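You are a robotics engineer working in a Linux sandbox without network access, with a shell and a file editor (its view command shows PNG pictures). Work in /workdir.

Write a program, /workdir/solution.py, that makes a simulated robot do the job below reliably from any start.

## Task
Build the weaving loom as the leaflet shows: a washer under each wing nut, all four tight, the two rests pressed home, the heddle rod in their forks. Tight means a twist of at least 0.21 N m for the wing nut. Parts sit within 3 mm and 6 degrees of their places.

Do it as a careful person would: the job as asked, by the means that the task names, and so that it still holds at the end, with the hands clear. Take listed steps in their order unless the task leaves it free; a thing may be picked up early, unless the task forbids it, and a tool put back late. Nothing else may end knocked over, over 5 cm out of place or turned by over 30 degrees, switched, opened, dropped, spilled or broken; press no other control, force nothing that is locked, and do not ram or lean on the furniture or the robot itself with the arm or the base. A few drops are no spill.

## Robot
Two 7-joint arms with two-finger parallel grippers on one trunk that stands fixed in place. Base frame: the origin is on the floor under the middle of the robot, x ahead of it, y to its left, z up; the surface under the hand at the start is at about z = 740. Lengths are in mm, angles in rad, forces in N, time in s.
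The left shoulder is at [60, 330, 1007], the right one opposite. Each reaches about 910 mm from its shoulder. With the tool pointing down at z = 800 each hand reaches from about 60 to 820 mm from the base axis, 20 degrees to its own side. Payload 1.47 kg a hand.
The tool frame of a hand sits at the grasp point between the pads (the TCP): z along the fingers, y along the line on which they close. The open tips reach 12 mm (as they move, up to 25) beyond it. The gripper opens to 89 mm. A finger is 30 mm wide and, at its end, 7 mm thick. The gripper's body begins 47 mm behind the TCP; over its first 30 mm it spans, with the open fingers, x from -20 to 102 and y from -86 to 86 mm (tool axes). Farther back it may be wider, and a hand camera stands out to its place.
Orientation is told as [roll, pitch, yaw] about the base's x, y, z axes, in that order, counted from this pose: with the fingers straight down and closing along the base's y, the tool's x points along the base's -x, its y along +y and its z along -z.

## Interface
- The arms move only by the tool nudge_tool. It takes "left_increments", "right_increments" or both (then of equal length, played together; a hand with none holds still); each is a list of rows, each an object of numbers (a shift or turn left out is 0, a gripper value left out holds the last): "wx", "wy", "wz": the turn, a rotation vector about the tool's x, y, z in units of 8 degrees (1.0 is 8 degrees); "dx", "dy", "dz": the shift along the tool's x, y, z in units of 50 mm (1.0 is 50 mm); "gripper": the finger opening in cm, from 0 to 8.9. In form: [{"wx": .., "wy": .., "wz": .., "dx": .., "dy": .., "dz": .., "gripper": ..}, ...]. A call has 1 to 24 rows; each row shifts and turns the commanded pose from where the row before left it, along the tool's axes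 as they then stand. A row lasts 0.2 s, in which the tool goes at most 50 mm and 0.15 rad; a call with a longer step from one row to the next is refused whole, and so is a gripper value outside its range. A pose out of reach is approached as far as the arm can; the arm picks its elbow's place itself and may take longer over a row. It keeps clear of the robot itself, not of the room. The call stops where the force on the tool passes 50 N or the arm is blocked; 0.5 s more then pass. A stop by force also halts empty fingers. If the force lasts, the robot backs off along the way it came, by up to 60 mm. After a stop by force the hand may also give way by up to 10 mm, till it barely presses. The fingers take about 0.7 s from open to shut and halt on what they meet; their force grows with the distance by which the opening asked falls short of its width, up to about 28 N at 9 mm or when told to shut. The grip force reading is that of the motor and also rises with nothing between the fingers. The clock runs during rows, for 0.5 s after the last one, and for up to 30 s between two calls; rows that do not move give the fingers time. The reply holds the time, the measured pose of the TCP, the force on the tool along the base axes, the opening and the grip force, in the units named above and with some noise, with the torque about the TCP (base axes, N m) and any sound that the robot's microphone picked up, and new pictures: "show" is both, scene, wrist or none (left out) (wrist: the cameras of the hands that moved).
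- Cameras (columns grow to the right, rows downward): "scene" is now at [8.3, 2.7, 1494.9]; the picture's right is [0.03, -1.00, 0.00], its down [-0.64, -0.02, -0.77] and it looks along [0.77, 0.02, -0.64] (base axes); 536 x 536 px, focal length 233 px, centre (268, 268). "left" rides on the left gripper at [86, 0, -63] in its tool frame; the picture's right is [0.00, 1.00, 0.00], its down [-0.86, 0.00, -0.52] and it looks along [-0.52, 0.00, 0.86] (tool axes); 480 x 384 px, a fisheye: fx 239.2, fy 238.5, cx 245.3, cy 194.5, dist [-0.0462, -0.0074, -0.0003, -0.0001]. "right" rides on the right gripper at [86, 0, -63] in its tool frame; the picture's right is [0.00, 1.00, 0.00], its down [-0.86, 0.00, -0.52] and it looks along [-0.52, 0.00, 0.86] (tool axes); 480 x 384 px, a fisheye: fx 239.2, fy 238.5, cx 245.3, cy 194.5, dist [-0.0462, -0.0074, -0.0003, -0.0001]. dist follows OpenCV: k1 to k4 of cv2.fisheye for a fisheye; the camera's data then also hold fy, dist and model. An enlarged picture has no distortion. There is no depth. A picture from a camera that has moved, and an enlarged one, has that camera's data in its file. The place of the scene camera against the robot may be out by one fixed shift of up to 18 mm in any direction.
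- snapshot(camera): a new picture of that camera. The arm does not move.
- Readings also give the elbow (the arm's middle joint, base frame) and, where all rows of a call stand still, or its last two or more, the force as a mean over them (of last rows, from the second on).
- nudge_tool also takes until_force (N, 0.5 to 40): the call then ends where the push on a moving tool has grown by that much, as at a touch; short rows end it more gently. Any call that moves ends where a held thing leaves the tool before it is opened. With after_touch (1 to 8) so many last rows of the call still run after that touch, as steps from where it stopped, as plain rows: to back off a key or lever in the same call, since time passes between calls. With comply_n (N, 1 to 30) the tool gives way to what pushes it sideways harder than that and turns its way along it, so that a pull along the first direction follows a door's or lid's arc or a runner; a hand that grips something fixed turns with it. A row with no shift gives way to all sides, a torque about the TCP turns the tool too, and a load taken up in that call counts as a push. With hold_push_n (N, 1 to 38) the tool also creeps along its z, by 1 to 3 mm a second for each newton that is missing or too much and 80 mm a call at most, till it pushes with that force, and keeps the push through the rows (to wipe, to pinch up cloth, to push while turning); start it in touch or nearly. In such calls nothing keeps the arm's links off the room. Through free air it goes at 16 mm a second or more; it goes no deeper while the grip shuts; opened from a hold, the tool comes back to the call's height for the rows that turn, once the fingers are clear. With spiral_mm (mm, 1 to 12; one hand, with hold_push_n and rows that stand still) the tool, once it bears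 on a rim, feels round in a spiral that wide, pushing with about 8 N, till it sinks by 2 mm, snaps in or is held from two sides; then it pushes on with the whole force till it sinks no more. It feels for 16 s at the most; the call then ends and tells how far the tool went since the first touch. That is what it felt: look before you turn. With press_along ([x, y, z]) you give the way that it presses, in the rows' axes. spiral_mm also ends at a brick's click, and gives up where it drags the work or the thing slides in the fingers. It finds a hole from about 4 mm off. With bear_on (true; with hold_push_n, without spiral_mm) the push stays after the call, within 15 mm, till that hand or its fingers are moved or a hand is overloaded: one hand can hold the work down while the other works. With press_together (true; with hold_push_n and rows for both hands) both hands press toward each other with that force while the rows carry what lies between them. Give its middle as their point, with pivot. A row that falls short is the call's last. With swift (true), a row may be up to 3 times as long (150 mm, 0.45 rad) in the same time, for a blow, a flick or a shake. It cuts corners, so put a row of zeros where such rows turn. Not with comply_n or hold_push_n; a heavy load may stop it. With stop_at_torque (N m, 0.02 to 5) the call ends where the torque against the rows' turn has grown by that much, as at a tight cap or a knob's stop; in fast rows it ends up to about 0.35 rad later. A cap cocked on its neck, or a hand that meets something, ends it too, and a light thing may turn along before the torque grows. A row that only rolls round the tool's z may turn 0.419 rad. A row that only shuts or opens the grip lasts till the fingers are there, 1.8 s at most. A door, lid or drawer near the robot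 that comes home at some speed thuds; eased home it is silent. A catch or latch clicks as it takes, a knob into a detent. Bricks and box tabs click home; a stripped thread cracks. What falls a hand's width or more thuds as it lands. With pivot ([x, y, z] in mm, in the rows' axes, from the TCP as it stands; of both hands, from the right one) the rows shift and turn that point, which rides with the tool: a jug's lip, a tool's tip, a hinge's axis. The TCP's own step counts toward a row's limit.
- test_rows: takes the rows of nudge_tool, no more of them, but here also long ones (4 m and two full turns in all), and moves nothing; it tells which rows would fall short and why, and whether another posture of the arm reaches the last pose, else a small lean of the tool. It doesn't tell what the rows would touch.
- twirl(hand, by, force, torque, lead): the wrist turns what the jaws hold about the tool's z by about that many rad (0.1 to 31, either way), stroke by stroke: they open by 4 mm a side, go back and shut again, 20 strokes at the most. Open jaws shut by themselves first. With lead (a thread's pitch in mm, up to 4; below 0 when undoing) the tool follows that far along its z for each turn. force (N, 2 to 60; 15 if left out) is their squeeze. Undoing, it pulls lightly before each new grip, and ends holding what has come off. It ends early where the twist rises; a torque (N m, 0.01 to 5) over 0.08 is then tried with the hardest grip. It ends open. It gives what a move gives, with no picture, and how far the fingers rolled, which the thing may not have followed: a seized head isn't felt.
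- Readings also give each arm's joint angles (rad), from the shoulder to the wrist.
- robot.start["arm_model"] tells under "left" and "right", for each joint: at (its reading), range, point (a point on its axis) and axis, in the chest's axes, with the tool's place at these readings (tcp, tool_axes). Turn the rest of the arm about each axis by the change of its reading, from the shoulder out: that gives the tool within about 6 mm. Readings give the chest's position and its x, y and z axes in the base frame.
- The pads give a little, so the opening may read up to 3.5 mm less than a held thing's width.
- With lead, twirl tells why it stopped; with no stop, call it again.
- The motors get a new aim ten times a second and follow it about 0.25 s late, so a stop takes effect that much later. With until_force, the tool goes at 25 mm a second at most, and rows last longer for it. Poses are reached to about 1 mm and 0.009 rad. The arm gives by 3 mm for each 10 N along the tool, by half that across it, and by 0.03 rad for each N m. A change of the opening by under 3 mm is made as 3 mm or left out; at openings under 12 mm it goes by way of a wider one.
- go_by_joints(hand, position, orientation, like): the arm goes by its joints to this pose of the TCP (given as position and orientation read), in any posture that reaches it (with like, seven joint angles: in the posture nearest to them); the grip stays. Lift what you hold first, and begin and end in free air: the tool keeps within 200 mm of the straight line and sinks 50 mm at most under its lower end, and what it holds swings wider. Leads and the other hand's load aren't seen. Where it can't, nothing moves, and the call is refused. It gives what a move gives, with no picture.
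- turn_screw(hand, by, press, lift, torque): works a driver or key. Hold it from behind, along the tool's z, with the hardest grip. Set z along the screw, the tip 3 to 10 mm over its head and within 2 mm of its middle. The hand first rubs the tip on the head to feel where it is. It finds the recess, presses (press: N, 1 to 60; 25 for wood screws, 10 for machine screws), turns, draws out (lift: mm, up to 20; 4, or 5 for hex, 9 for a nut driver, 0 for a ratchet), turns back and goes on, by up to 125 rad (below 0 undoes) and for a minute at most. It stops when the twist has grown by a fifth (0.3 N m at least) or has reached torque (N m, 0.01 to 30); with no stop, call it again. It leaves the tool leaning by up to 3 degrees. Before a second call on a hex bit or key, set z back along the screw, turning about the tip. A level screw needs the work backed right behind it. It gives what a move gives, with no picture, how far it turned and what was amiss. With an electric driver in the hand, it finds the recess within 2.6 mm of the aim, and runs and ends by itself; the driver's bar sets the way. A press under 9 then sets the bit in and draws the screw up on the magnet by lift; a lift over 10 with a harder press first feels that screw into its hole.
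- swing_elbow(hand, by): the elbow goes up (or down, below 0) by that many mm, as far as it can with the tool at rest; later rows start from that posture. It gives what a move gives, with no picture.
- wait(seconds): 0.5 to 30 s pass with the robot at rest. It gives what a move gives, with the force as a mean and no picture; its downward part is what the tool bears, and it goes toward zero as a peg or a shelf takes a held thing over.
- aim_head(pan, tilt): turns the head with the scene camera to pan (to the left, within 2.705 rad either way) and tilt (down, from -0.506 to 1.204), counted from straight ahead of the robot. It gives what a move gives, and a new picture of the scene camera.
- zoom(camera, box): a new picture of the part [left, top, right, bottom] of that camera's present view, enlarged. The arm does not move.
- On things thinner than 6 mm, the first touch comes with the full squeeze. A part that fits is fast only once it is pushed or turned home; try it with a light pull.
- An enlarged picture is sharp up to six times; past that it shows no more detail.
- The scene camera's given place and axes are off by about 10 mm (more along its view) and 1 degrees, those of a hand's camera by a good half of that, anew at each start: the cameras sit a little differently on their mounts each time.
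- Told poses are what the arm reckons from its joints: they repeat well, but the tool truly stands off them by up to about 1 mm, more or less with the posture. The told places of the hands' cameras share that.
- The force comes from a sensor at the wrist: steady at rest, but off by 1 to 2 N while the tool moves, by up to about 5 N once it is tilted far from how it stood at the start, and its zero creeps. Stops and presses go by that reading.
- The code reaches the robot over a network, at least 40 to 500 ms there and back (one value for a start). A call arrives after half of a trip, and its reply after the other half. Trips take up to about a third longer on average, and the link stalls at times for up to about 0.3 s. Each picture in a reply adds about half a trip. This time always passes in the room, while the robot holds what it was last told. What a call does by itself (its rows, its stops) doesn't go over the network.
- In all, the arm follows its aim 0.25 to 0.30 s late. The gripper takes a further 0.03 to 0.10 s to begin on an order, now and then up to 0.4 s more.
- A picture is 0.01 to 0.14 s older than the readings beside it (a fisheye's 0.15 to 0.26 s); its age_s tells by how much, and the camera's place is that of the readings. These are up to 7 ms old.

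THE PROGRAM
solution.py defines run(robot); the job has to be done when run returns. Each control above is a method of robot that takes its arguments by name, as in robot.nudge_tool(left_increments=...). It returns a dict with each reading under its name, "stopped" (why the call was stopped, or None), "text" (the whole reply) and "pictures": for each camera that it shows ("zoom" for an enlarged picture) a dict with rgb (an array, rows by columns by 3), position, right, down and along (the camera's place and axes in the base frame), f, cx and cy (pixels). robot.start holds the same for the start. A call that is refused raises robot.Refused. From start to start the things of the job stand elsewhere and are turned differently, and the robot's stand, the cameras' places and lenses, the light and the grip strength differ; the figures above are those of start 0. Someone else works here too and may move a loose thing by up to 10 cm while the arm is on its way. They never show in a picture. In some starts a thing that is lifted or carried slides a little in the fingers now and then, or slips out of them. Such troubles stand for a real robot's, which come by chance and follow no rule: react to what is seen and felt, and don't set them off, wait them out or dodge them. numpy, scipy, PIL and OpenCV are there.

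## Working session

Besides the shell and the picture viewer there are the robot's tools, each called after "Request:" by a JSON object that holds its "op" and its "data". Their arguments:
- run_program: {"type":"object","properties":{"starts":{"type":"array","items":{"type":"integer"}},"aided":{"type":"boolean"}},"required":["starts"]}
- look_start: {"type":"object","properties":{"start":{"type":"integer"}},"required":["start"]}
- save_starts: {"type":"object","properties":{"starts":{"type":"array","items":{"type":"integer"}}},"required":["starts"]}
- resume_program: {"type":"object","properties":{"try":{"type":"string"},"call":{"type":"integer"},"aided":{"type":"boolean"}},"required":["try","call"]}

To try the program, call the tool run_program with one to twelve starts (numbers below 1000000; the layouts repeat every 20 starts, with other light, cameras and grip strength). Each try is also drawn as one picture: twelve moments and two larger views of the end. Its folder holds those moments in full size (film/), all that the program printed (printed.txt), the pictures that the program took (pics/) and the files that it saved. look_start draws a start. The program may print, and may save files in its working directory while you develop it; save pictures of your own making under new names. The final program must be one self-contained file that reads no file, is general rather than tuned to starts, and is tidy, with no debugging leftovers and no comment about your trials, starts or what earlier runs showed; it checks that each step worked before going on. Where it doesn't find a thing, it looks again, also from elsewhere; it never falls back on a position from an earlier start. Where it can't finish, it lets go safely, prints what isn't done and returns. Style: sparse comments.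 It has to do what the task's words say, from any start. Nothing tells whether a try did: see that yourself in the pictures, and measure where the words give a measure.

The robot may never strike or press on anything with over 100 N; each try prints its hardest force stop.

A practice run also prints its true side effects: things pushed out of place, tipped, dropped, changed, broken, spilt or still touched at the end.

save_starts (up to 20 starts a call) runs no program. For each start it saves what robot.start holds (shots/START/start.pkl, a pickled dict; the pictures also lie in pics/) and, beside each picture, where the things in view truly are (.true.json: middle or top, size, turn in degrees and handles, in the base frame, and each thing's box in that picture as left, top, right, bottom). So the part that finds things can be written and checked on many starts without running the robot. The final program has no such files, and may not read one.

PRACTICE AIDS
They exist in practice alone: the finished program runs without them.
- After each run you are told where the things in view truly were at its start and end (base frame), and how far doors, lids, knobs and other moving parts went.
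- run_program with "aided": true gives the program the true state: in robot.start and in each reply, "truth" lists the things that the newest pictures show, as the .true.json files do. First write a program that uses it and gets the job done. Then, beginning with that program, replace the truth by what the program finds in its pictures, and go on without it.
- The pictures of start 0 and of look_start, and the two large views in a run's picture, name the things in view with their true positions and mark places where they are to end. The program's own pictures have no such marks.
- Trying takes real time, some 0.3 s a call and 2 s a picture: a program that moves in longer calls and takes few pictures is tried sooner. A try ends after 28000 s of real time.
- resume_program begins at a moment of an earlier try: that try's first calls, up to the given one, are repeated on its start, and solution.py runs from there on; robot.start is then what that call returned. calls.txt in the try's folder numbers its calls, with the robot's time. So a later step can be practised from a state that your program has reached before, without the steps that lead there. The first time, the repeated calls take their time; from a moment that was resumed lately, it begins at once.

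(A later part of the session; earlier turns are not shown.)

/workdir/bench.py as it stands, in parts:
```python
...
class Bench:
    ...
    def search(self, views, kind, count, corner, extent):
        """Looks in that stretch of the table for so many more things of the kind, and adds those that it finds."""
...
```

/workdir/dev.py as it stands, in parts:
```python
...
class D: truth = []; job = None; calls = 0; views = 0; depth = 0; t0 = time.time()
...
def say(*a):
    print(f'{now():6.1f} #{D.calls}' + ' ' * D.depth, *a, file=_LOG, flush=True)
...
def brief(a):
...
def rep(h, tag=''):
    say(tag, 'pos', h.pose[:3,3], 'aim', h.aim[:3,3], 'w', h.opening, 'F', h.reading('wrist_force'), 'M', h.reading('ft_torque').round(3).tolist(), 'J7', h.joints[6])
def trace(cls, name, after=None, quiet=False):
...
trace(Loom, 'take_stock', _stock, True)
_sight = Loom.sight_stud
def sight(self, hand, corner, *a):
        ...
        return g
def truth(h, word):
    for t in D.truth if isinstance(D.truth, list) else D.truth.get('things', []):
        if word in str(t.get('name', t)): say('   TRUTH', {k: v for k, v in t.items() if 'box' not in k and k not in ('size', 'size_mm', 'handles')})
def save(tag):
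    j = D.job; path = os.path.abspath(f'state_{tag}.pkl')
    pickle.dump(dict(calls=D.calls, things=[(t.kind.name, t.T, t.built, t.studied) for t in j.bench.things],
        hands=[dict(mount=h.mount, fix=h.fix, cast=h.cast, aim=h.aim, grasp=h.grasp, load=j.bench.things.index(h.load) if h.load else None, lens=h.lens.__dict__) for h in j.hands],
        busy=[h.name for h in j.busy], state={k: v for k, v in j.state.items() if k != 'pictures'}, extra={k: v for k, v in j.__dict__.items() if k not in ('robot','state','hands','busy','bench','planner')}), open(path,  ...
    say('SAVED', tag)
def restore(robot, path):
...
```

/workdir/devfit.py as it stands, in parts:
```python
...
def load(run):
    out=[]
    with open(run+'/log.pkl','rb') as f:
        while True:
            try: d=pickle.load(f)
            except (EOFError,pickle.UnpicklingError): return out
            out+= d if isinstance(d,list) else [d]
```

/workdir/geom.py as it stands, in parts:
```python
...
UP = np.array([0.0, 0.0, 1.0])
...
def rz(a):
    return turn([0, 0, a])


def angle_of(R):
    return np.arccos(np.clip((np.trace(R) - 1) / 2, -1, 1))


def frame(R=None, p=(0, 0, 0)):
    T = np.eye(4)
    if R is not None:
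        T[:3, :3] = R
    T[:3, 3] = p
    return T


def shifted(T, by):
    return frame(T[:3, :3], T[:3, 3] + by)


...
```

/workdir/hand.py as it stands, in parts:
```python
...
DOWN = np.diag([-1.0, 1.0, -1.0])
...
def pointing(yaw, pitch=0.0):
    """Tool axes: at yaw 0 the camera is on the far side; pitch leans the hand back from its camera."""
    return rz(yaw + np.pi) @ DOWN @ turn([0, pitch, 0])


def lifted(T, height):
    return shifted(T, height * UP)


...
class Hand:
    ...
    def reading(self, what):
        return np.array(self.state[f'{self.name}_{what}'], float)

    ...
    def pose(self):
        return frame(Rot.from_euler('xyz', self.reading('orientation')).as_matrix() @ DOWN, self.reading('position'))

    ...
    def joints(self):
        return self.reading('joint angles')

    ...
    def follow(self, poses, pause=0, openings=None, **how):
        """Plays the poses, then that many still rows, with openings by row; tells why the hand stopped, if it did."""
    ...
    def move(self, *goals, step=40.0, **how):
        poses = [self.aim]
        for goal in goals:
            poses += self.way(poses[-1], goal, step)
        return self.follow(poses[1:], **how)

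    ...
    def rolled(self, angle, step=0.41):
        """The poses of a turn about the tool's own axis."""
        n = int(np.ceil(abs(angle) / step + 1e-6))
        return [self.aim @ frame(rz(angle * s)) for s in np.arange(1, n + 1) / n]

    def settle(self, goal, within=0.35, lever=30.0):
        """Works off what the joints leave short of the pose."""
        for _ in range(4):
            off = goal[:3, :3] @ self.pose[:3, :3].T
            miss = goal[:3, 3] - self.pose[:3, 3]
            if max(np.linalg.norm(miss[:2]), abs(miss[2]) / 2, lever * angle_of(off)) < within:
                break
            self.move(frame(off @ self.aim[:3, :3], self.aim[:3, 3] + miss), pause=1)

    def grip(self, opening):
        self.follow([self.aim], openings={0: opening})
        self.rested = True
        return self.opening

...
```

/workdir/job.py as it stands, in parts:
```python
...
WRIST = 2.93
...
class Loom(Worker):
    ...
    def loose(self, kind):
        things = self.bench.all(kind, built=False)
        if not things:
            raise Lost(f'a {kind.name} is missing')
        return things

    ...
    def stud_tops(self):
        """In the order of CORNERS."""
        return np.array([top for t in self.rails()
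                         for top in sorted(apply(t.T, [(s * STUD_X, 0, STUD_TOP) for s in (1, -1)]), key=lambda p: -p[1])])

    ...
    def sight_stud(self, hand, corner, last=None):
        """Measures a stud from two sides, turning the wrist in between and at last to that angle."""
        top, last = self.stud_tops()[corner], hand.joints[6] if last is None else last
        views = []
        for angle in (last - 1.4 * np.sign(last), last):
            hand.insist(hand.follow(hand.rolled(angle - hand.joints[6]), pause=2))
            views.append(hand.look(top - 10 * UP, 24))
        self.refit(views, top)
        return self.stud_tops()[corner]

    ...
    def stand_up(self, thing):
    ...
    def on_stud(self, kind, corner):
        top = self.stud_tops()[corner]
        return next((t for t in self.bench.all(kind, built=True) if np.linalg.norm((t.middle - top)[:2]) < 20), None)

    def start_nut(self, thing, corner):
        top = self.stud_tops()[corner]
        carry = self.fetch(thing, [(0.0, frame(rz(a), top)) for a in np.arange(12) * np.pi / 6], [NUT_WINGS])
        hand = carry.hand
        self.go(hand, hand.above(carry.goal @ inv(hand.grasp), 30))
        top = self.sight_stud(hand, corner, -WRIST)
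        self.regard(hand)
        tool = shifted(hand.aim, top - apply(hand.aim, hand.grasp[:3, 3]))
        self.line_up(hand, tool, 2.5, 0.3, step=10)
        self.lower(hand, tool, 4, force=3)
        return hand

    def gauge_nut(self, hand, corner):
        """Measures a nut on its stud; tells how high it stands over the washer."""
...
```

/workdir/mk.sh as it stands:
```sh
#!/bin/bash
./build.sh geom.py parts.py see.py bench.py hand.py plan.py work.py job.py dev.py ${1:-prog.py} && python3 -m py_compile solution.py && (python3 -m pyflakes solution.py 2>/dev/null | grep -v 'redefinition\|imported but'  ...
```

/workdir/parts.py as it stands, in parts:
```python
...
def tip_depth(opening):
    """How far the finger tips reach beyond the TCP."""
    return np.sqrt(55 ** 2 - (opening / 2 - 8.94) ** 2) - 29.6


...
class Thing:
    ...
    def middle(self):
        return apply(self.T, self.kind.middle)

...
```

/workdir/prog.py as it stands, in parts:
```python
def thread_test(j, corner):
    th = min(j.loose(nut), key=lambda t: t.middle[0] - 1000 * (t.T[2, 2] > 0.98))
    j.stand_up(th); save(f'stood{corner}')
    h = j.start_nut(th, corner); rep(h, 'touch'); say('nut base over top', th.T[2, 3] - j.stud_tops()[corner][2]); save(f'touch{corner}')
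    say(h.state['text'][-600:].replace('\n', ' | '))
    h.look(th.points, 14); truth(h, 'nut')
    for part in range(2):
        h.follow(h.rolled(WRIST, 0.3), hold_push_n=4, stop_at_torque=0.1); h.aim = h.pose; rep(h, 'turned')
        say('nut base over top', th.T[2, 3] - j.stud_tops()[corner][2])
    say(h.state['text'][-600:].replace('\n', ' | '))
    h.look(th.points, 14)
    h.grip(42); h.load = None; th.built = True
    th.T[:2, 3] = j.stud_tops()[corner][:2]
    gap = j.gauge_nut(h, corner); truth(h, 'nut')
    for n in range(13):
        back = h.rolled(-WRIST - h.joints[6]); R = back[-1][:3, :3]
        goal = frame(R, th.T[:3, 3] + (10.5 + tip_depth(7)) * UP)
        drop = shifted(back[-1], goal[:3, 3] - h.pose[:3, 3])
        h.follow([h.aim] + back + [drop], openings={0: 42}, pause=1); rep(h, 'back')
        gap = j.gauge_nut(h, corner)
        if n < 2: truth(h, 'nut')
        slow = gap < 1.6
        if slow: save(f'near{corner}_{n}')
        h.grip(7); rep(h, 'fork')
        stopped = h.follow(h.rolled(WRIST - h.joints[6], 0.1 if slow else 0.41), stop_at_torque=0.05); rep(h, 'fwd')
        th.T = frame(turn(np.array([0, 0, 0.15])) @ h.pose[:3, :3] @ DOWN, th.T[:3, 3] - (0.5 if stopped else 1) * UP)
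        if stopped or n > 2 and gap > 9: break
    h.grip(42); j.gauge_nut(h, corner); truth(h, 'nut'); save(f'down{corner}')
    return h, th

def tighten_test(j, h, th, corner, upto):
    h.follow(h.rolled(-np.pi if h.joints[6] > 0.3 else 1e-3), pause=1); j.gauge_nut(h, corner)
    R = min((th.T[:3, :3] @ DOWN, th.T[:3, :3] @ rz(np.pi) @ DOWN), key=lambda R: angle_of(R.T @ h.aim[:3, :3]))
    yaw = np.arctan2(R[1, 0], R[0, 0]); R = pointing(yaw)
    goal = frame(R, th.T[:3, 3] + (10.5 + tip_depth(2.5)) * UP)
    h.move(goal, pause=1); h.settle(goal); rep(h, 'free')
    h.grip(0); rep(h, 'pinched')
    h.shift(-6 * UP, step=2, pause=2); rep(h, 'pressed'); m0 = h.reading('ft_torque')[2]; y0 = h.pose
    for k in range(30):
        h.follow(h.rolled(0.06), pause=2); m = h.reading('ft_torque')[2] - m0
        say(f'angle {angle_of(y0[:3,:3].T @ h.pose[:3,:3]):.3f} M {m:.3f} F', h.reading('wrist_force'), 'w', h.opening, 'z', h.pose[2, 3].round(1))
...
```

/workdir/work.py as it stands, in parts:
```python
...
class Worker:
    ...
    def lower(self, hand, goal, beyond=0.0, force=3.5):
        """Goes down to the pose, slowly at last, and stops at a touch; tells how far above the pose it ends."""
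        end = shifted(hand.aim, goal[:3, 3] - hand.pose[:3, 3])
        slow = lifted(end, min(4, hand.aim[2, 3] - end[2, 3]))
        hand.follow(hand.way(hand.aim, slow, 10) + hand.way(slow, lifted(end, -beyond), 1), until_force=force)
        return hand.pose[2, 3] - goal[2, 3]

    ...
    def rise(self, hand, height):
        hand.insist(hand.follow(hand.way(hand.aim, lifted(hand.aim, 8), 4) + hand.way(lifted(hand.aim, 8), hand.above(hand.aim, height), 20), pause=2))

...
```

Request:
{"op": "resume_program", "data": {"try": "014_start110", "call": 428, "aided": true}}

```text
start 110: the program ran to its end; ended at 722 s after 182 calls; force stops 0; side effects: none; picture: runs/018_start110/film.png
truly, at the start (base frame, mm): loom rail middle [719.0, 199.0, 773.0], turned -115.0 degrees; warp beam middle [635.0, 471.0, 761.0], turned 177.0 degrees; warp beam middle [637.0, 589.0, 761.0], turned 152.0 degrees; steel washer middle [569.0, -75.0, 758.0], turned -90.0 degrees; steel washer middle [629.0, -75.0, 758.0], turned -90.0 degrees; steel washer middle [689.0, -75.0, 758.0], turned -90.0 degrees; heddle rod middle [679.0, -17.0, 760.0], turned -90.0 degrees; heddle rest middle [686.0, -263.0, 757.0], turned -48.0 degrees; heddle rest middle [585.0, -252.0, 757.0], turned 90.0 degrees; wing nut middle [756.0, -252.0, 754.0], turned -149.0 degrees; wing nut middle [606.0, -162.0, 754.0], turned 179.0 degrees; wing nut middle [607.0, -125.0, 754.0], turned 65.0 degrees; wing nut middle [653.0, -210.0, 754.0], turned 112.0 degrees; loom rail middle [538.0, 267.0, 773.0], turned -87.0 degrees; pompom kit box middle [344.0, -609.0, 758.0], turned 3.0 degrees; yarn skein middle [349.0, -699.0, 759.0], turned 4.0 degrees
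truly, at the end (base frame, mm): loom rail middle [728.0, 242.0, 773.0], turned 91.0 degrees; warp beam middle [634.0, 358.0, 781.0], turned -179.0 degrees; warp beam middle [638.0, 121.0, 781.0], turned -179.0 degrees; steel washer middle [726.0, 360.0, 786.0], turned -88.0 degrees; steel washer middle [542.0, 355.0, 786.0], turned -91.0 degrees; heddle rod middle [679.0, -17.0, 760.0], turned -90.0 degrees; heddle rest middle [686.0, -263.0, 757.0], turned -48.0 degrees; heddle rest middle [585.0, -252.0, 757.0], turned 90.0 degrees; wing nut middle [726.0, 360.0, 800.0], turned 158.0 degrees; wing nut middle [607.0, -125.0, 754.0], turned 65.0 degrees; wing nut middle [653.0, -210.0, 754.0], turned 112.0 degrees; loom rail middle [543.0, 237.0, 773.0], turned -89.0 degrees; work board middle [689.0, 170.0, 751.0], turned -90.0 degrees; pompom kit box middle [344.0, -609.0, 758.0], turned 3.0 degrees; yarn skein middle [349.0, -699.0, 759.0], turned 4.0 degrees; leaflet middle [972.0, 170.0, 873.0], turned -90.0 degrees
```

```bash
cd /workdir && ./lg 018_start110 597 230 | head -100
```

```text
 598.6 #484 regard v10 l w 2.9 [ 0.2 0. 36.1] yaw -179.9 tilt 178.8 d [ 0.2 0. -0.7 0.8 -0.4 0.3] met 0.69
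 608.5 #490 ! nudge_tool None | left hand out of reach, approached as far as the arm can: row 6 (row 6: joint 7 at its end (1 is at the shoulder); short by 0.0 mm and 0.227 rad)
 608.5 #491 sight v11 0 left [726.14 359.51 796.96] d [-1.17 1.85 -1.17] met 0.87
 608.5 #492 regard v13 l w 2.9 [ 0. 0.1 36.3] yaw -179.8 tilt 179.0 d [ 0.1 0.1 -0.2 0.1 -0.5 -0.1] met 0.69
 613.3 #494 lower -3.94 miss [-0.17 0.02] F [-1.3 0.8 1. ] w 2.9
 613.3 #494 touch pos [726.7 358.8 829.3] aim [726.83 358.96 828.77] w 2.9 F [-1.3 0.8 1. ] M [-0.13, -0.19, 0.01] J7 3.039
 613.3 #494 nut base over top -3.9360136851144034
 613.3 #494 SAVED touch0
 613.3 #494 bow: [332.0, 212.8, 1035.1] | right_position: [380.8, -519.6, 980.4] | right_orientation: [0.002, 0.098, -3.138] | right_wrist_force: [-0.5, 0.3, -0.4] | right_ft_torque: [-0.04, -0.09, 0.01] | right_gripper_width: 70.
 614.1 #496 TRUTH {'name': 'wing nut', 'centre': [756.0, -252.0, 754.0], 'yaw': -149.0, 'tilt': 116, 'foot_top_z': [744.0, 764.0]}
 614.1 #496 TRUTH {'name': 'wing nut', 'centre': [726.0, 358.0, 803.0], 'yaw': -156.0, 'tilt': 1, 'foot_top_z': [794.0, 812.0]}
 614.1 #496 TRUTH {'name': 'wing nut', 'centre': [653.0, -210.0, 754.0], 'yaw': 112.0, 'tilt': 116, 'foot_top_z': [744.0, 764.0]}
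 618.1 #497 turned pos [726.7 358.6 827.5] aim [726.7 358.6 827.5] w 2.9 F [-2.8 0.5 5.7] M [-0.13, -0.28, 0.05] J7 0.129
 618.1 #497 nut base over top -5.742041533845509
 620.7 #498 turned pos [726.7 358.6 826.6] aim [726.7 358.6 826.6] w 2.9 F [-1.2 0.9 3.7] M [0.07, -0.34, 0.03] J7 -2.69
 620.7 #498 nut base over top -6.633615706576734
 620.7 #498 2.0, 242.9, 1118.0] | right_position: [380.7, -519.6, 980.4] | right_orientation: [0.002, 0.098, -3.138] | right_wrist_force: [-0.6, 0.3, -0.3] | right_ft_torque: [-0.05, -0.11, 0.0] | right_gripper_width: 70.4 | right
 622.9 #502 TRUTH {'name': 'wing nut', 'centre': [756.0, -252.0, 754.0], 'yaw': -149.0, 'tilt': 116, 'foot_top_z': [744.0, 764.0]}
 622.9 #502 TRUTH {'name': 'wing nut', 'centre': [726.0, 357.0, 800.0], 'yaw': -132.0, 'tilt': 0, 'foot_top_z': [792.0, 809.0]}
 622.9 #502 TRUTH {'name': 'wing nut', 'centre': [653.0, -210.0, 754.0], 'yaw': 112.0, 'tilt': 116, 'foot_top_z': [744.0, 764.0]}
 624.6 #503 back pos [725.8 359.2 826.2] aim [726.04 359.03 827.17] w 41.9 F [-1.4 0.6 1.1] M [-0.11, -0.21, 0.01] J7 -2.464
 625.4 #505 TRUTH {'name': 'wing nut', 'centre': [756.0, -252.0, 754.0], 'yaw': -149.0, 'tilt': 116, 'foot_top_z': [744.0, 764.0]}
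 625.4 #505 TRUTH {'name': 'wing nut', 'centre': [726.0, 357.0, 800.0], 'yaw': -132.0, 'tilt': 0, 'foot_top_z': [792.0, 809.0]}
 625.4 #505 TRUTH {'name': 'wing nut', 'centre': [653.0, -210.0, 754.0], 'yaw': 112.0, 'tilt': 116, 'foot_top_z': [744.0, 764.0]}
 627.2 #506 fork pos [725.8 359.1 826.3] aim [726.04 359.03 827.17] w 2.9 F [-1.7 0.5 1.2] M [-0.07, -0.24, 0.05] J7 -2.464
 629.5 #507 ! nudge_tool None | left hand out of reach, approached as far as the arm can: row 4 (row 4: joint 7 at its end (1 is at the shoulder); short by 0.0 mm and 0.087 rad)
 629.5 #507 fwd pos [726.1 359.3 826.6] aim [726.1 359.3 826.6] w 2.9 F [-1.6 0.1 1.3] M [0.02, -0.28, 0.04] J7 -3.056
 630.9 #508 ! nudge_tool None | left hand out of reach, approached as far as the arm can: row 2 (row 2: joint 7 at its end (1 is at the shoulder); short by 0.0 mm and 0.122 rad)
 630.9 #508 back pos [725.9 360.1 826.1] aim [725.9 360.1 826.1] w 41.9 F [-1.5 0.3 1.1] M [-0.07, -0.22, 0.01] J7 -3.058
 631.7 #510 TRUTH {'name': 'wing nut', 'centre': [756.0, -252.0, 754.0], 'yaw': -149.0, 'tilt': 116, 'foot_top_z': [744.0, 764.0]}
 631.7 #510 TRUTH {'name': 'wing nut', 'centre': [725.0, 360.0, 800.0], 'yaw': 159.0, 'tilt': 0, 'foot_top_z': [791.0, 809.0]}
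 631.7 #510 TRUTH {'name': 'wing nut', 'centre': [653.0, -210.0, 754.0], 'yaw': 112.0, 'tilt': 116, 'foot_top_z': [744.0, 764.0]}
 633.3 #511 fork pos [725.9 359.8 826. ] aim [725.9 360.1 826.1] w 8.0 F [-1.4 0.5 1.2] M [-0.09, -0.21, 0.01] J7 -3.058
 634.1 #512 ! nudge_tool None | left hand out of reach, approached as far as the arm can: row 1 (row 1: joint 7 at its end (1 is at the shoulder); short by 0.0 mm and 0.401 rad)
 634.1 #512 fwd pos [725.9 359.8 826. ] aim [725.9 359.8 826. ] w 8.0 F [-1.5 0.5 1.3] M [-0.08, -0.23, 0.01] J7 -3.058
 635.5 #513 ! nudge_tool None | left hand out of reach, approached as far as the arm can: row 2 (row 2: joint 7 at its end (1 is at the shoulder); short by 0.0 mm and 0.122 rad)
 635.5 #513 back pos [725.9 359.8 826. ] aim [725.9 359.8 826. ] w 41.9 F [-1.5 0.4 1.2] M [-0.06, -0.22, 0.01] J7 -3.058
 637.9 #516 fork pos [725.9 359.8 826. ] aim [725.9 359.8 826. ] w 8.0 F [-1.6 0.5 1.2] M [-0.08, -0.24, 0.01] J7 -3.058
 638.7 #517 ! nudge_tool None | left hand out of reach, approached as far as the arm can: row 1 (row 1: joint 7 at its end (1 is at the shoulder); short by 0.0 mm and 0.401 rad)
 638.7 #517 fwd pos [725.9 359.9 826. ] aim [725.9 359.9 826. ] w 8.0 F [-1.6 0.6 1.1] M [-0.09, -0.23, 0.01] J7 -3.058
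 640.2 #518 ! nudge_tool None | left hand out of reach, approached as far as the arm can: row 2 (row 2: joint 7 at its end (1 is at the shoulder); short by 0.0 mm and 0.122 rad)
 640.2 #518 back pos [725.9 359.8 826. ] aim [725.9 359.8 826. ] w 41.9 F [-1.5 0.5 1.3] M [-0.09, -0.23, 0.01] J7 -3.058
 642.6 #521 fork pos [725.9 359.8 826. ] aim [725.9 359.8 826. ] w 8.0 F [-1.6 0.5 1.3] M [-0.09, -0.24, 0.01] J7 -3.058
 643.4 #522 ! nudge_tool None | left hand out of reach, approached as far as the arm can: row 1 (row 1: joint 7 at its end (1 is at the shoulder); short by 0.0 mm and 0.401 rad)
 643.4 #522 fwd pos [725.9 359.9 826. ] aim [725.9 359.9 826. ] w 8.0 F [-1.5 0.6 1.3] M [-0.09, -0.23, 0.01] J7 -3.058
 644.8 #523 ! nudge_tool None | left hand out of reach, approached as far as the arm can: row 2 (row 2: joint 7 at its end (1 is at the shoulder); short by 0.0 mm and 0.122 rad)
 644.8 #523 back pos [725.9 359.8 826. ] aim [725.9 359.8 826. ] w 41.9 F [-1.5 0.6 1.2] M [-0.09, -0.23, 0.01] J7 -3.058
 647.2 #526 fork pos [725.9 359.8 826. ] aim [725.9 359.8 826. ] w 6.1 F [-1.6 0.5 1.3] M [-0.08, -0.23, 0.01] J7 -3.058
 648.1 #527 ! nudge_tool None | left hand out of reach, approached as far as the arm can: row 1 (row 1: joint 7 at its end (1 is at the shoulder); short by 0.0 mm and 0.401 rad)
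 648.1 #527 fwd pos [725.9 359.8 826. ] aim [725.9 359.8 826. ] w 6.1 F [-1.7 0.5 1.3] M [-0.09, -0.25, 0.01] J7 -3.058
 649.5 #528 ! nudge_tool None | left hand out of reach, approached as far as the arm can: row 2 (row 2: joint 7 at its end (1 is at the shoulder); short by 0.0 mm and 0.122 rad)
 649.5 #528 back pos [725.9 359.8 826. ] aim [725.9 359.8 826. ] w 41.9 F [-1.7 0.5 1.3] M [-0.08, -0.25, 0.01] J7 -3.058
 651.9 #531 fork pos [725.9 359.9 826. ] aim [725.9 359.8 826. ] w 6.1 F [-1.6 0.5 1.4] M [-0.08, -0.25, 0.01] J7 -3.058
 652.7 #532 ! nudge_tool None | left hand out of reach, approached as far as the arm can: row 1 (row 1: joint 7 at its end (1 is at the shoulder); short by 0.0 mm and 0.401 rad)
 652.7 #532 fwd pos [725.9 359.8 826. ] aim [725.9 359.8 826. ] w 6.1 F [-1.6 0.5 1.2] M [-0.08, -0.24, 0.01] J7 -3.058
 654.1 #533 ! nudge_tool None | left hand out of reach, approached as far as the arm can: row 2 (row 2: joint 7 at its end (1 is at the shoulder); short by 0.0 mm and 0.122 rad)
 654.1 #533 back pos [725.9 359.9 826. ] aim [725.9 359.9 826. ] w 41.9 F [-1.7 0.4 1.4] M [-0.07, -0.25, 0.01] J7 -3.058
 656.3 #536 fork pos [725.9 359.9 826. ] aim [725.9 359.9 826. ] w 6.1 F [-1.7 0.5 1.3] M [-0.08, -0.25, 0.01] J7 -3.058
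 657.1 #537 ! nudge_tool None | left hand out of reach, approached as far as the arm can: row 1 (row 1: joint 7 at its end (1 is at the shoulder); short by 0.0 mm and 0.401 rad)
 657.1 #537 fwd pos [725.9 359.9 826. ] aim [725.9 359.9 826. ] w 6.1 F [-1.7 0.4 1.3] M [-0.07, -0.25, 0.01] J7 -3.058
 658.6 #538 ! nudge_tool None | left hand out of reach, approached as far as the arm can: row 2 (row 2: joint 7 at its end (1 is at the shoulder); short by 0.0 mm and 0.122 rad)
 658.6 #538 back pos [725.9 359.9 826. ] aim [725.9 359.9 826. ] w 41.9 F [-1.7 0.5 1.4] M [-0.08, -0.25, 0.01] J7 -3.058
 661.0 #541 fork pos [725.9 359.9 826. ] aim [725.9 359.9 826. ] w 6.4 F [-1.8 0.5 1.4] M [-0.08, -0.26, 0.01] J7 -3.058
 661.8 #542 ! nudge_tool None | left hand out of reach, approached as far as the arm can: row 1 (row 1: joint 7 at its end (1 is at the shoulder); short by 0.0 mm and 0.401 rad)
 661.8 #542 fwd pos [725.9 359.9 826. ] aim [725.9 359.9 826. ] w 6.4 F [-1.7 0.4 1.4] M [-0.07, -0.26, 0.01] J7 -3.058
 663.2 #543 ! nudge_tool None | left hand out of reach, approached as far as the arm can: row 2 (row 2: joint 7 at its end (1 is at the shoulder); short by 0.0 mm and 0.122 rad)
 663.2 #543 back pos [725.9 359.9 826. ] aim [725.9 359.9 826. ] w 41.9 F [-1.7 0.3 1.4] M [-0.06, -0.26, 0.01] J7 -3.058
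 665.8 #546 fork pos [725.9 359.9 826. ] aim [725.9 359.9 826. ] w 6.4 F [-1.7 0.5 1.4] M [-0.08, -0.26, 0.01] J7 -3.058
 666.6 #547 ! nudge_tool None | left hand out of reach, approached as far as the arm can: row 1 (row 1: joint 7 at its end (1 is at the shoulder); short by 0.0 mm and 0.401 rad)
 666.6 #547 fwd pos [725.9 359.9 826. ] aim [725.9 359.9 826. ] w 6.4 F [-1.8 0.5 1.5] M [-0.08, -0.27, 0.01] J7 -3.058
 668.0 #548 ! nudge_tool None | left hand out of reach, approached as far as the arm can: row 2 (row 2: joint 7 at its end (1 is at the shoulder); short by 0.0 mm and 0.122 rad)
 668.0 #548 back pos [725.9 360. 826. ] aim [725.9 360. 826. ] w 41.6 F [-1.6 0.5 1.4] M [-0.09, -0.24, 0.01] J7 -3.058
 670.3 #551 fork pos [725.9 360. 826. ] aim [725.9 360. 826. ] w 7.0 F [-1.8 0.5 1.4] M [-0.09, -0.26, 0.01] J7 -3.058
 671.1 #552 ! nudge_tool None | left hand out of reach, approached as far as the arm can: row 1 (row 1: joint 7 at its end (1 is at the shoulder); short by 0.0 mm and 0.401 rad)
 671.1 #552 fwd pos [725.9 359.9 826. ] aim [725.9 359.9 826. ] w 7.0 F [-1.8 0.5 1.4] M [-0.09, -0.27, 0.01] J7 -3.058
 672.3 #553 ! nudge_tool None | left hand out of reach, approached as far as the arm can: row 2 (row 2: joint 7 at its end (1 is at the shoulder); short by 0.0 mm and 0.122 rad)
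 672.3 #553 back pos [725.9 360. 826. ] aim [725.9 360. 826. ] w 41.9 F [-1.8 0.5 1.4] M [-0.08, -0.26, 0.01] J7 -3.058
 674.7 #556 fork pos [725.9 359.9 826. ] aim [725.9 360. 826. ] w 6.1 F [-1.9 0.5 1.6] M [-0.09, -0.28, 0.01] J7 -3.058
 675.5 #557 ! nudge_tool None | left hand out of reach, approached as far as the arm can: row 1 (row 1: joint 7 at its end (1 is at the shoulder); short by 0.0 mm and 0.401 rad)
 675.5 #557 fwd pos [725.9 360. 826. ] aim [725.9 360. 826. ] w 6.1 F [-1.9 0.5 1.4] M [-0.08, -0.28, 0.01] J7 -3.058
 676.9 #558 ! nudge_tool None | left hand out of reach, approached as far as the arm can: row 2 (row 2: joint 7 at its end (1 is at the shoulder); short by 0.0 mm and 0.122 rad)
 676.9 #558 back pos [725.9 359.9 826. ] aim [725.9 359.9 826. ] w 41.9 F [-1.9 0.4 1.5] M [-0.07, -0.28, 0.01] J7 -3.058
 679.3 #561 fork pos [725.9 359.9 826. ] aim [725.9 359.9 826. ] w 6.4 F [-1.8 0.5 1.4] M [-0.09, -0.27, 0.0] J7 -3.058
 680.1 #562 ! nudge_tool None | left hand out of reach, approached as far as the arm can: row 1 (row 1: joint 7 at its end (1 is at the shoulder); short by 0.0 mm and 0.401 rad)
 680.1 #562 fwd pos [725.9 359.9 826. ] aim [725.9 359.9 826. ] w 6.4 F [-1.9 0.5 1.4] M [-0.08, -0.28, 0.01] J7 -3.058
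 681.5 #563 ! nudge_tool None | left hand out of reach, approached as far as the arm can: row 2 (row 2: joint 7 at its end (1 is at the shoulder); short by 0.0 mm and 0.122 rad)
 681.5 #563 back pos [725.9 359.9 826. ] aim [725.9 359.9 826. ] w 42.2 F [-1.9 0.5 1.4] M [-0.07, -0.28, 0.0] J7 -3.058
 683.7 #566 fork pos [725.9 359.9 826. ] aim [725.9 359.9 826. ] w 6.7 F [-1.8 0.6 1.5] M [-0.1, -0.27, 0.01] J7 -3.058
 684.5 #567 ! nudge_tool None | left hand out of reach, approached as far as the arm can: row 1 (row 1: joint 7 at its end (1 is at the shoulder); short by 0.0 mm and 0.401 rad)
 684.5 #567 fwd pos [725.9 360. 826. ] aim [725.9 360. 826. ] w 6.7 F [-1.9 0.4 1.3] M [-0.07, -0.28, 0.01] J7 -3.058
 685.8 #569 TRUTH {'name': 'wing nut', 'centre': [756.0, -252.0, 754.0], 'yaw': -149.0, 'tilt': 116, 'foot_top_z': [744.0, 764.0]}
 685.8 #569 TRUTH {'name': 'wing nut', 'centre': [725.0, 360.0, 800.0], 'yaw': 159.0, 'tilt': 0, 'foot_top_z': [791.0, 809.0]}
 685.8 #569 TRUTH {'name': 'wing nut', 'centre': [653.0, -210.0, 754.0], 'yaw': 112.0, 'tilt': 116, 'foot_top_z': [744.0, 764.0]}
 685.8 #569 SAVED down0
 690.2 #574 free pos [725.3 360.9 826.2] aim [724.98 361.38 826.14] w 41.6 F [-1.9 0.7 1.5] M [-0.12, -0.28, 0.01] J7 -3.039
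 691.5 #575 grip 0 2.9
 691.5 #575 pinched pos [725.3 361. 826.2] aim [724.98 361.38 826.14] w 2.9 F [-1.7 0.9 1.4] M [-0.12, -0.26, -0.03] J7 -3.039
 693.1 #576 pressed pos [725. 361. 826.1] aim [725. 361. 826.1] w 2.9 F [-4.4 1.6 10. ] M [-0.09, -0.13, 0.0] J7 -3.037
 694.3 #577 angle 0.026 M 0.030 F [-3.3 1.4 10.3] w 2.9 z 826.1
 695.1 #578 ! nudge_tool None | left hand out of reach, approached as far as the arm can: row 1 (row 1: joint 7 at its end (1 is at the shoulder); short by 0.0 mm and 0.052 rad)
```

```bash
cd /workdir && python3 - <<'E'
def sub(f,a,b):
    s=open(f).read(); assert s.count(a)==1,(f,a,s.count(a)); open(f,'w').write(s.replace(a,b))
sub('hand.py',"""    def settle(self""","""    def wound(self, angle, step=0.41):
        \"\"\"The poses that bring the last joint to that angle; it falls as a screw is tightened.\"\"\"
        return self.rolled(self.joints[6] - angle, step)

    def settle(self""")
sub('job.py',"hand.rolled(angle - hand.joints[6])","hand.wound(angle)")
sub('job.py',"self.sight_stud(hand, corner, -WRIST)","self.sight_stud(hand, corner, WRIST)")
sub('job.py',"self.lower(hand, tool, 4, force=3)","self.lower(hand, lifted(tool, -3), 4, force=3)")
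s=open('dev.py').read()
a=s.index("def truth(h, word):"); b=s.index("def save(tag):")
s=s[:a]+'''def truth(h, word, within=150):
    ts = D.truth if isinstance(D.truth, list) else D.truth.get('things', [])
    say('   TRUTH', *[f"{t['name'].split()[-1]} {t['centre']} y{t['yaw']} t{t['tilt']};" for t in ts if _re.search(word, t['name']) and np.linalg.norm(h.pose[:2, 3] - t['centre'][:2]) < (25 if 'nut' in t['name'] else within)])
'''+s[b:]
s=s.replace("""say(tag, 'pos', h.pose[:3,3], 'aim', h.aim[:3,3], 'w', h.opening, 'F', h.reading('wrist_force'), 'M', h.reading('ft_torque').round(3).tolist(), 'J7', h.joints[6])""","""say(tag, h.pose[:3,3], 'aim', (h.aim-h.pose)[:3,3].round(1), 'w', h.opening, 'F', h.reading('wrist_force'), 'M', h.reading('ft_torque')[2], 'J7', h.joints[6])""")
s=s.replace("_sight = Loom","trace(Loom, 'gauge_nut', lambda s, r, h, c: say('gauge', f'v{D.views-1} {r:.2f} met {D.fitmet:.2f}', brief(s.on_stud(nut, c))), True)\n_sight = Loom")
open('dev.py','w').write(s)
open('prog.py','w').write('''
def thread_test(j, corner):
    th = min(j.loose(nut), key=lambda t: t.middle[0] - 1000 * (t.T[2, 2] > 0.98))
    j.stand_up(th); save(f'stood{corner}')
    h = j.start_nut(th, corner); rep(h, 'touch'); say('nut base over top', th.T[2, 3] - j.stud_tops()[corner][2]); save(f'touch{corner}')
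    h.follow(h.wound(-WRIST, 0.3), hold_push_n=3); h.aim = h.pose; rep(h, 'turned')
    say('nut base over top', th.T[2, 3] - j.stud_tops()[corner][2])
    h.grip(42); h.load = None; th.built = True
    th.T[:2, 3] = j.stud_tops()[corner][:2]
    gap = j.gauge_nut(h, corner); truth(h, 'nut|rail|beam')
    for n in range(9):
        back = h.wound(WRIST); R = back[-1][:3, :3]
        goal = frame(R, th.T[:3, 3] + (11 + tip_depth(7)) * UP)
        drop = shifted(back[-1], goal[:3, 3] - h.pose[:3, 3])
        h.follow(back + [drop], pause=1)
        gap = j.gauge_nut(h, corner)
        slow = gap < 1.6
        if slow: save(f'near{corner}_{n}')
        h.grip(8); rep(h, 'fork')
        stopped = h.follow(h.wound(-WRIST, 0.1 if slow else 0.41), stop_at_torque=0.06); rep(h, 'fwd')
        th.T = frame(rz(0.3) @ h.pose[:3, :3] @ DOWN, th.T[:3, 3] - (0.5 if stopped else 1) * UP)
        h.grip(42)
        if stopped: break
    j.gauge_nut(h, corner); truth(h, 'nut|rail|beam'); save(f'down{corner}')
    return h, th

def tighten_test(j, h, th, corner, upto):
    h.follow(h.rolled(-np.pi if h.joints[6] < -0.3 else 1e-3), pause=1); j.gauge_nut(h, corner)
    R = min((th.T[:3, :3] @ DOWN, th.T[:3, :3] @ rz(np.pi) @ DOWN), key=lambda R: angle_of(R.T @ h.aim[:3, :3]))
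    yaw = np.arctan2(R[1, 0], R[0, 0]); R = pointing(yaw)
    goal = frame(R, th.T[:3, 3] + (10.5 + tip_depth(2.5)) * UP)
    h.move(goal, pause=1); h.settle(goal); rep(h, 'free')
    h.grip(0); rep(h, 'pinched')
    h.follow([h.aim] * 5, hold_push_n=15); h.aim = h.pose; rep(h, 'pressed'); y0 = h.pose
    h.follow([h.aim] * 3); rep(h, 'after'); m0 = h.reading('ft_torque')[2]
    for k in range(30):
        h.follow(h.rolled(0.05), pause=2); m = h.reading('ft_torque')[2] - m0
        say(f'angle {angle_of(y0[:3,:3].T @ h.pose[:3,:3]):.3f} M {m:.3f} F', h.reading('wrist_force'), 'w', h.opening, 'z', h.pose[2, 3].round(1))
        if abs(m) > upto: break
    h.move(h.pose, pause=1); rep(h, 'eased'); h.grip(42); j.gauge_nut(h, corner); truth(h, 'nut|rail|beam'); j.rise(h, 40); save(f'tight{corner}')

def main(robot):
    j = restore(robot, '/workdir/runs/014_start110/state_washers.pkl')
    h, th = thread_test(j, 0)
    tighten_test(j, h, th, 0, 0.3)
''')
E
./mk.sh
```

```text
(no output)
```

Request:
{"op": "resume_program", "data": {"try": "014_start110", "call": 428, "aided": true}}

```text
start 110: the program ran to its end; ended at 581 s after 46 calls; force stops 0; side effects: none; picture: runs/019_start110/film.png
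truly, at the start (base frame, mm): loom rail middle [719.0, 199.0, 773.0], turned -115.0 degrees; warp beam middle [635.0, 471.0, 761.0], turned 177.0 degrees; warp beam middle [637.0, 589.0, 761.0], turned 152.0 degrees; steel washer middle [569.0, -75.0, 758.0], turned -90.0 degrees; steel washer middle [629.0, -75.0, 758.0], turned -90.0 degrees; steel washer middle [689.0, -75.0, 758.0], turned -90.0 degrees; heddle rod middle [679.0, -17.0, 760.0], turned -90.0 degrees; heddle rest middle [686.0, -263.0, 757.0], turned -48.0 degrees; heddle rest middle [585.0, -252.0, 757.0], turned 90.0 degrees; wing nut middle [756.0, -252.0, 754.0], turned -149.0 degrees; wing nut middle [606.0, -162.0, 754.0], turned 179.0 degrees; wing nut middle [607.0, -125.0, 754.0], turned 65.0 degrees; wing nut middle [653.0, -210.0, 754.0], turned 112.0 degrees; loom rail middle [538.0, 267.0, 773.0], turned -87.0 degrees; pompom kit box middle [344.0, -609.0, 758.0], turned 3.0 degrees; yarn skein middle [349.0, -699.0, 759.0], turned 4.0 degrees
truly, at the end (base frame, mm): loom rail middle [729.0, 238.0, 773.0], turned 92.0 degrees; warp beam middle [634.0, 353.0, 781.0], turned -178.0 degrees; warp beam middle [641.0, 118.0, 781.0], turned -178.0 degrees; steel washer middle [542.0, 351.0, 786.0], turned -90.0 degrees; heddle rod middle [679.0, -17.0, 760.0], turned -90.0 degrees; heddle rest middle [686.0, -263.0, 757.0], turned -48.0 degrees; heddle rest middle [585.0, -252.0, 757.0], turned 90.0 degrees; wing nut middle [606.0, -162.0, 754.0], turned 179.0 degrees; wing nut middle [608.0, -125.0, 754.0], turned 65.0 degrees; wing nut middle [653.0, -210.0, 754.0], turned 112.0 degrees; loom rail middle [546.0, 233.0, 773.0], turned -88.0 degrees; pompom kit box middle [344.0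, -609.0, 758.0], turned 3.0 degrees; yarn skein middle [349.0, -699.0, 759.0], turned 4.0 degrees; work board middle [689.0, 170.0, 751.0], turned -90.0 degrees; label feeder middle [585.0, -664.0, 777.0], turned -90.0 degrees; yarn skein middle [349.0, -784.0, 759.0], turned 1.0 degrees
^^^^^^^^^^^^^^^^^^^^^^^^^^^^^^^^^^^^^^^^^^^^^^^^^^
  File "solution.py", line 934, in insist
    raise Trouble(f'the {self.name} hand was stopped: {stopped}')
<run_path>.Trouble: the left hand was stopped: stopped in row 4 (left hand): the arm was blocked; the commanded pose is now the measured one
```

```bash
cd /workdir && ./lg 019_start110 600 170 | head -80
```

```text
<run_path>.Trouble: the left hand was stopped: row 4 (left hand): the arm was blocked
```

```bash
cd /workdir && sed -i 's/key=lambda t: t.middle\[0\] - 1000 \* (t.T\[2, 2\] > 0.98))/key=lambda t: abs(t.middle[0] - 653))/' prog.py && python3 - <<'E'
def sub(f,a,b):
    s=open(f).read(); assert s.count(a)==1,(f,a,s.count(a)); open(f,'w').write(s.replace(a,b))
sub('prog.py',"    j.stand_up(th); save","    j.planner.hands = j.hands[1:]; j.stand_up(th); j.planner.hands = j.hands; save")
E
./mk.sh
```

```text
(no output)
```

Request:
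{"op": "resume_program", "data": {"try": "014_start110", "call": 428, "aided": true}}

```text
start 110: the program ran to its end; ended at 524 s after 8 calls; force stops 0; side effects: none; picture: runs/020_start110/film.png
truly, at the start (base frame, mm): loom rail middle [719.0, 199.0, 773.0], turned -115.0 degrees; warp beam middle [635.0, 471.0, 761.0], turned 177.0 degrees; warp beam middle [637.0, 589.0, 761.0], turned 152.0 degrees; steel washer middle [569.0, -75.0, 758.0], turned -90.0 degrees; steel washer middle [629.0, -75.0, 758.0], turned -90.0 degrees; steel washer middle [689.0, -75.0, 758.0], turned -90.0 degrees; heddle rod middle [679.0, -17.0, 760.0], turned -90.0 degrees; heddle rest middle [686.0, -263.0, 757.0], turned -48.0 degrees; heddle rest middle [585.0, -252.0, 757.0], turned 90.0 degrees; wing nut middle [756.0, -252.0, 754.0], turned -149.0 degrees; wing nut middle [606.0, -162.0, 754.0], turned 179.0 degrees; wing nut middle [607.0, -125.0, 754.0], turned 65.0 degrees; wing nut middle [653.0, -210.0, 754.0], turned 112.0 degrees; loom rail middle [538.0, 267.0, 773.0], turned -87.0 degrees; pompom kit box middle [344.0, -609.0, 758.0], turned 3.0 degrees; yarn skein middle [349.0, -699.0, 759.0], turned 4.0 degrees
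truly, at the end (base frame, mm): loom rail middle [728.0, 239.0, 773.0], turned 90.0 degrees; warp beam middle [634.0, 356.0, 781.0], turned -180.0 degrees; warp beam middle [637.0, 121.0, 781.0], turned -180.0 degrees; steel washer middle [542.0, 356.0, 786.0], turned -92.0 degrees; steel washer middle [545.0, 120.0, 786.0], turned -31.0 degrees; heddle rod middle [679.0, -17.0, 760.0], turned -90.0 degrees; heddle rest middle [686.0, -263.0, 757.0], turned -48.0 degrees; heddle rest middle [585.0, -252.0, 757.0], turned 90.0 degrees; wing nut middle [756.0, -252.0, 754.0], turned -149.0 degrees; wing nut middle [606.0, -162.0, 754.0], turned 179.0 degrees; wing nut middle [607.0, -125.0, 754.0], turned 65.0 degrees; wing nut middle [653.0, -210.0, 754.0], turned 112.0 degrees; loom rail middle [543.0, 238.0, 773.0], turned -89.0 degrees; work board middle [689.0, 170.0, 751.0], turned -90.0 degrees
^^^^^^^^^^^^^^^^^^^^^^^^^^^^^^^^^^^^^^
  File "solution.py", line 1657, in g
    try: r = f(self, *a, **k)
             ~^^^^^^^^^^^^^^^
  File "solution.py", line 1357, in fetch
    raise Trouble(f'there is no way to take a {thing.kind.name}')
<run_path>.Trouble: there is no way to take a wing nut
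```

```bash
cd /workdir && ./lg 020_start110 560 170 | tail -75
```

```text
 j.planner.hands = j.hands[1:]; j.stand_up(th); j.planner.hands = j.hands; save(f'stood{corner}')
<run_path>.Trouble: there is no way to take a wing nut
```

```bash
cd /workdir && cat t_mos.py | head -18; cat t_ref.py t_arm.py; python3 - <<'E'
import json,glob
for n in range(20):
    T={}
    for f in glob.glob(f'shots/{n}/pics/*.true.json'):
        for t in json.load(open(f))['things']: T[(t['name'],tuple(t['centre']))]=t
    B=[t for t in T.values() if 'board' in t['name']]
    b=B[0]['centre'] if B else None
    print(n,b and [int(x) for x in b[:2]],'N',[(int(t['centre'][2]),t['tilt']) for t in T.values() if 'nut' in t['name']],'R',[(int(t['centre'][2]),t['tilt']) for t in T.values() if 'rest' in t['name']], len([t for t in T.values() if 'rail' in t['name'] or 'beam' in t['name']]))
E
sed -n 440,455p runs/017_start110/calls.txt | cut -c1-200
```

```text
from devfit import *
from see import *
import json,sys
def truths(n):
    out=[]
    for m in [n%20]+[k for k in (20,21,40,1007) if k%20==n%20]:
      for cam in ('scene','right','left'):
        for a in json.load(open(f'shots/{m}/pics/000_{cam}.true.json'))['things']:
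            if not any(b['name']==a['name'] and np.linalg.norm(np.subtract(a['centre'],b['centre']))<6 for b in out): out.append(a)
    return out
def truthB(n):
    for a in truths(n):
        if a['name']=='heddle rod': return frame(p=[a['centre'][0]+10,a['centre'][1]+187,749.])
def mosaic(views,xs,ys,z):
    P=np.stack(np.meshgrid(xs,ys,indexing='ij')+[np.full((len(xs),len(ys)),z)] if False else list(np.meshgrid(xs,ys,indexing='ij'))+[np.full((len(xs),len(ys)),z)],-1)
    out=np.zeros(P.shape[:2]+(3,),np.float32); best=np.zeros(P.shape[:2])
    for v in views:
        uv=v.project(P); q=v.inside(uv)*(1.3-np.abs(uv/240-1).max(-1))/np.linalg.norm(P-v.T[:3,3],axis=-1)**4
import os,sys,pickle,types
os.chdir('tmp'); src=open('../runs/016_start125/solution.py').read(); exec(src); os.chdir('..')
def judge(h,q0,q1):
    Ts=np.array([h.arm.forward(q)[0] for q in np.linspace(q0,q1,30)]); p=Ts[:,:3,3]; a,b=p[0],p[-1]
    t=np.clip((p-a)@(b-a)/max((b-a)@(b-a),1e-6),0,1); dev=np.linalg.norm(p-a-t[:,None]*(b-a),axis=1).max()
    return f'dev {dev:.0f} sink {min(a[2],b[2])-p[:,2].min():.0f} q0 {np.round(q0,1)} q1 {np.round(q1,1)}'
class R:
    start={}
for n,idx in ((125,0),(122,0),(127,3),(123,1),(129,1),(120,3),(121,0),(128,1)):
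    j=restore(R,f'runs/016_start{n}/state_studied.pkl')
    th=sorted(j.bench.all(nut),key=lambda t:t.middle[0])[idx]
    c,fin=j.planner.first_carry(th,j.planner.upright_goals(th),GRIPS[nut]); h=c.hand
    q0=h.joints; q1=h.arm.solve(h.above(c.tool,130),h.arm.posture(c.tool)); e=c.goal@inv(c.grasp); q2=h.arm.solve(h.above(e,130),h.arm.posture(e))
    print(n,brief(c)); print('  to pick',judge(h,q0,q1)); print('  to place',judge(h,q1,q2))
from devview import *
import pickle
s=pickle.load(open('shots/0/start.pkl','rb'))
print(np.round(s['arm_model']['left']['range'],2).tolist())
ims=[]
for n in (0,3,7):
    s=pickle.load(open(f'shots/{n}/start.pkl','rb'))
    v=View(s['pictures']['scene']); im=cv2.resize(v.rgb,None,fx=2,fy=2,interpolation=cv2.INTER_CUBIC)
    for name in ('left','right'):
        h=Hand(None,s,name); T,P,A=h.arm.forward(h.joints)
        if n==0 and name=='left': print(P.round(1),A.round(2),T.round(2))
        w=P[5]; f=unit(A[4]*np.sign(A[4]@(w-P[3]))); z=T[:3,2]
        top=T[:3,3]+z*((w-T[:3,3])@z)
        S=[(w,46),(w-50*A[5],45),(w+15*A[5],45),(w-90*f-35*A[5],50),(w-180*f,48),(w-260*f,52),(P[3],60),(P[3]+55*A[3],55),(top,45),(top+60*z,45),(top+120*z,45)]
        for c,r in S:
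            uv=v.project(c); cv2.circle(im,tuple(int(a) for a in uv*2),int(2*r*v.scale(c)),(255,0,0),1)
    ims.append(im[250:900,:])
tile(ims[:2],1,'tmp/v.png')
0 [689, 120] N [(755, 98), (748, 146), (754, 116), (754, 116)] R [(757, 90), (757, 90)] 4
1 [639, 170] N [(755, 99), (754, 116), (754, 116), (754, 116)] R [(757, 90), (755, 90)] 4
2 [639, 170] N [(755, 98), (754, 116), (754, 116), (754, 116)] R [(757, 90), (757, 90)] 4
3 None N [(746, 98), (754, 116), (754, 116), (754, 116)] R [(757, 90), (757, 90)] 4
4 [639, 170] N [(755, 98), (754, 116), (754, 116), (755, 98)] R [(757, 90), (753, 71)] 4
5 [689, 120] N [(755, 98), (754, 116), (754, 116), (754, 116)] R [(757, 90), (757, 90)] 4
6 [639, 70] N [(755, 98), (754, 116), (754, 116), (754, 116)] R [(757, 90), (757, 90)] 4
7 [639, 170] N [(747, 89), (755, 99), (754, 116), (754, 116)] R [(757, 90), (774, 16)] 4
8 [639, 20] N [(754, 116), (755, 99), (754, 116), (747, 90)] R [(776, 0), (757, 90)] 4
9 [689, 70] N [(754, 116), (754, 116), (754, 116)] R [(757, 90), (757, 90)] 4
10 [689, 170] N [(754, 116), (754, 116), (754, 116), (754, 116)] R [(757, 90), (757, 90)] 4
11 [689, 70] N [(755, 99), (752, 137), (754, 116), (754, 116)] R [(776, 0), (757, 90)] 4
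12 [639, 70] N [(755, 98), (754, 116), (754, 116), (754, 116)] R [(757, 90), (757, 90)] 4
13 [639, 170] N [(754, 116), (754, 116), (754, 116), (754, 116)] R [(757, 90), (757, 90)] 4
14 [639, -30] N [(754, 116), (754, 116)] R [(757, 90), (757, 90)] 4
15 None N [(753, 125), (754, 116), (754, 116), (754, 116)] R [(757, 90), (757, 90)] 4
16 [639, 20] N [(755, 98), (754, 116), (754, 116), (754, 116)] R [(757, 90), (757, 90)] 4
17 [639, 70] N [(755, 99), (754, 116), (754, 116), (754, 116)] R [(757, 90), (753, 77)] 4
18 [689, 120] N [(755, 98), (754, 116), (755, 98), (754, 116)] R [(757, 90), (757, 90)] 4
19 [689, 70] N [(758, 0), (755, 98), (754, 116), (754, 116)] R [(757, 90), (757, 90)] 4
440 536.6 s zoom
441 538.3 s nudge_tool
442 539.4 s nudge_tool
443 540.4 s nudge_tool
444 541.4 s nudge_tool
445 542.4 s nudge_tool
446 545.0 s nudge_tool
447 546.9 s nudge_tool
448 548.3 s nudge_tool
449 548.3 s zoom
450 550.1 s nudge_tool
451 551.1 s nudge_tool
452 554.3 s nudge_tool
453 556.1 s nudge_tool
454 558.2 s nudge_tool
455 558.2 s zoom
```

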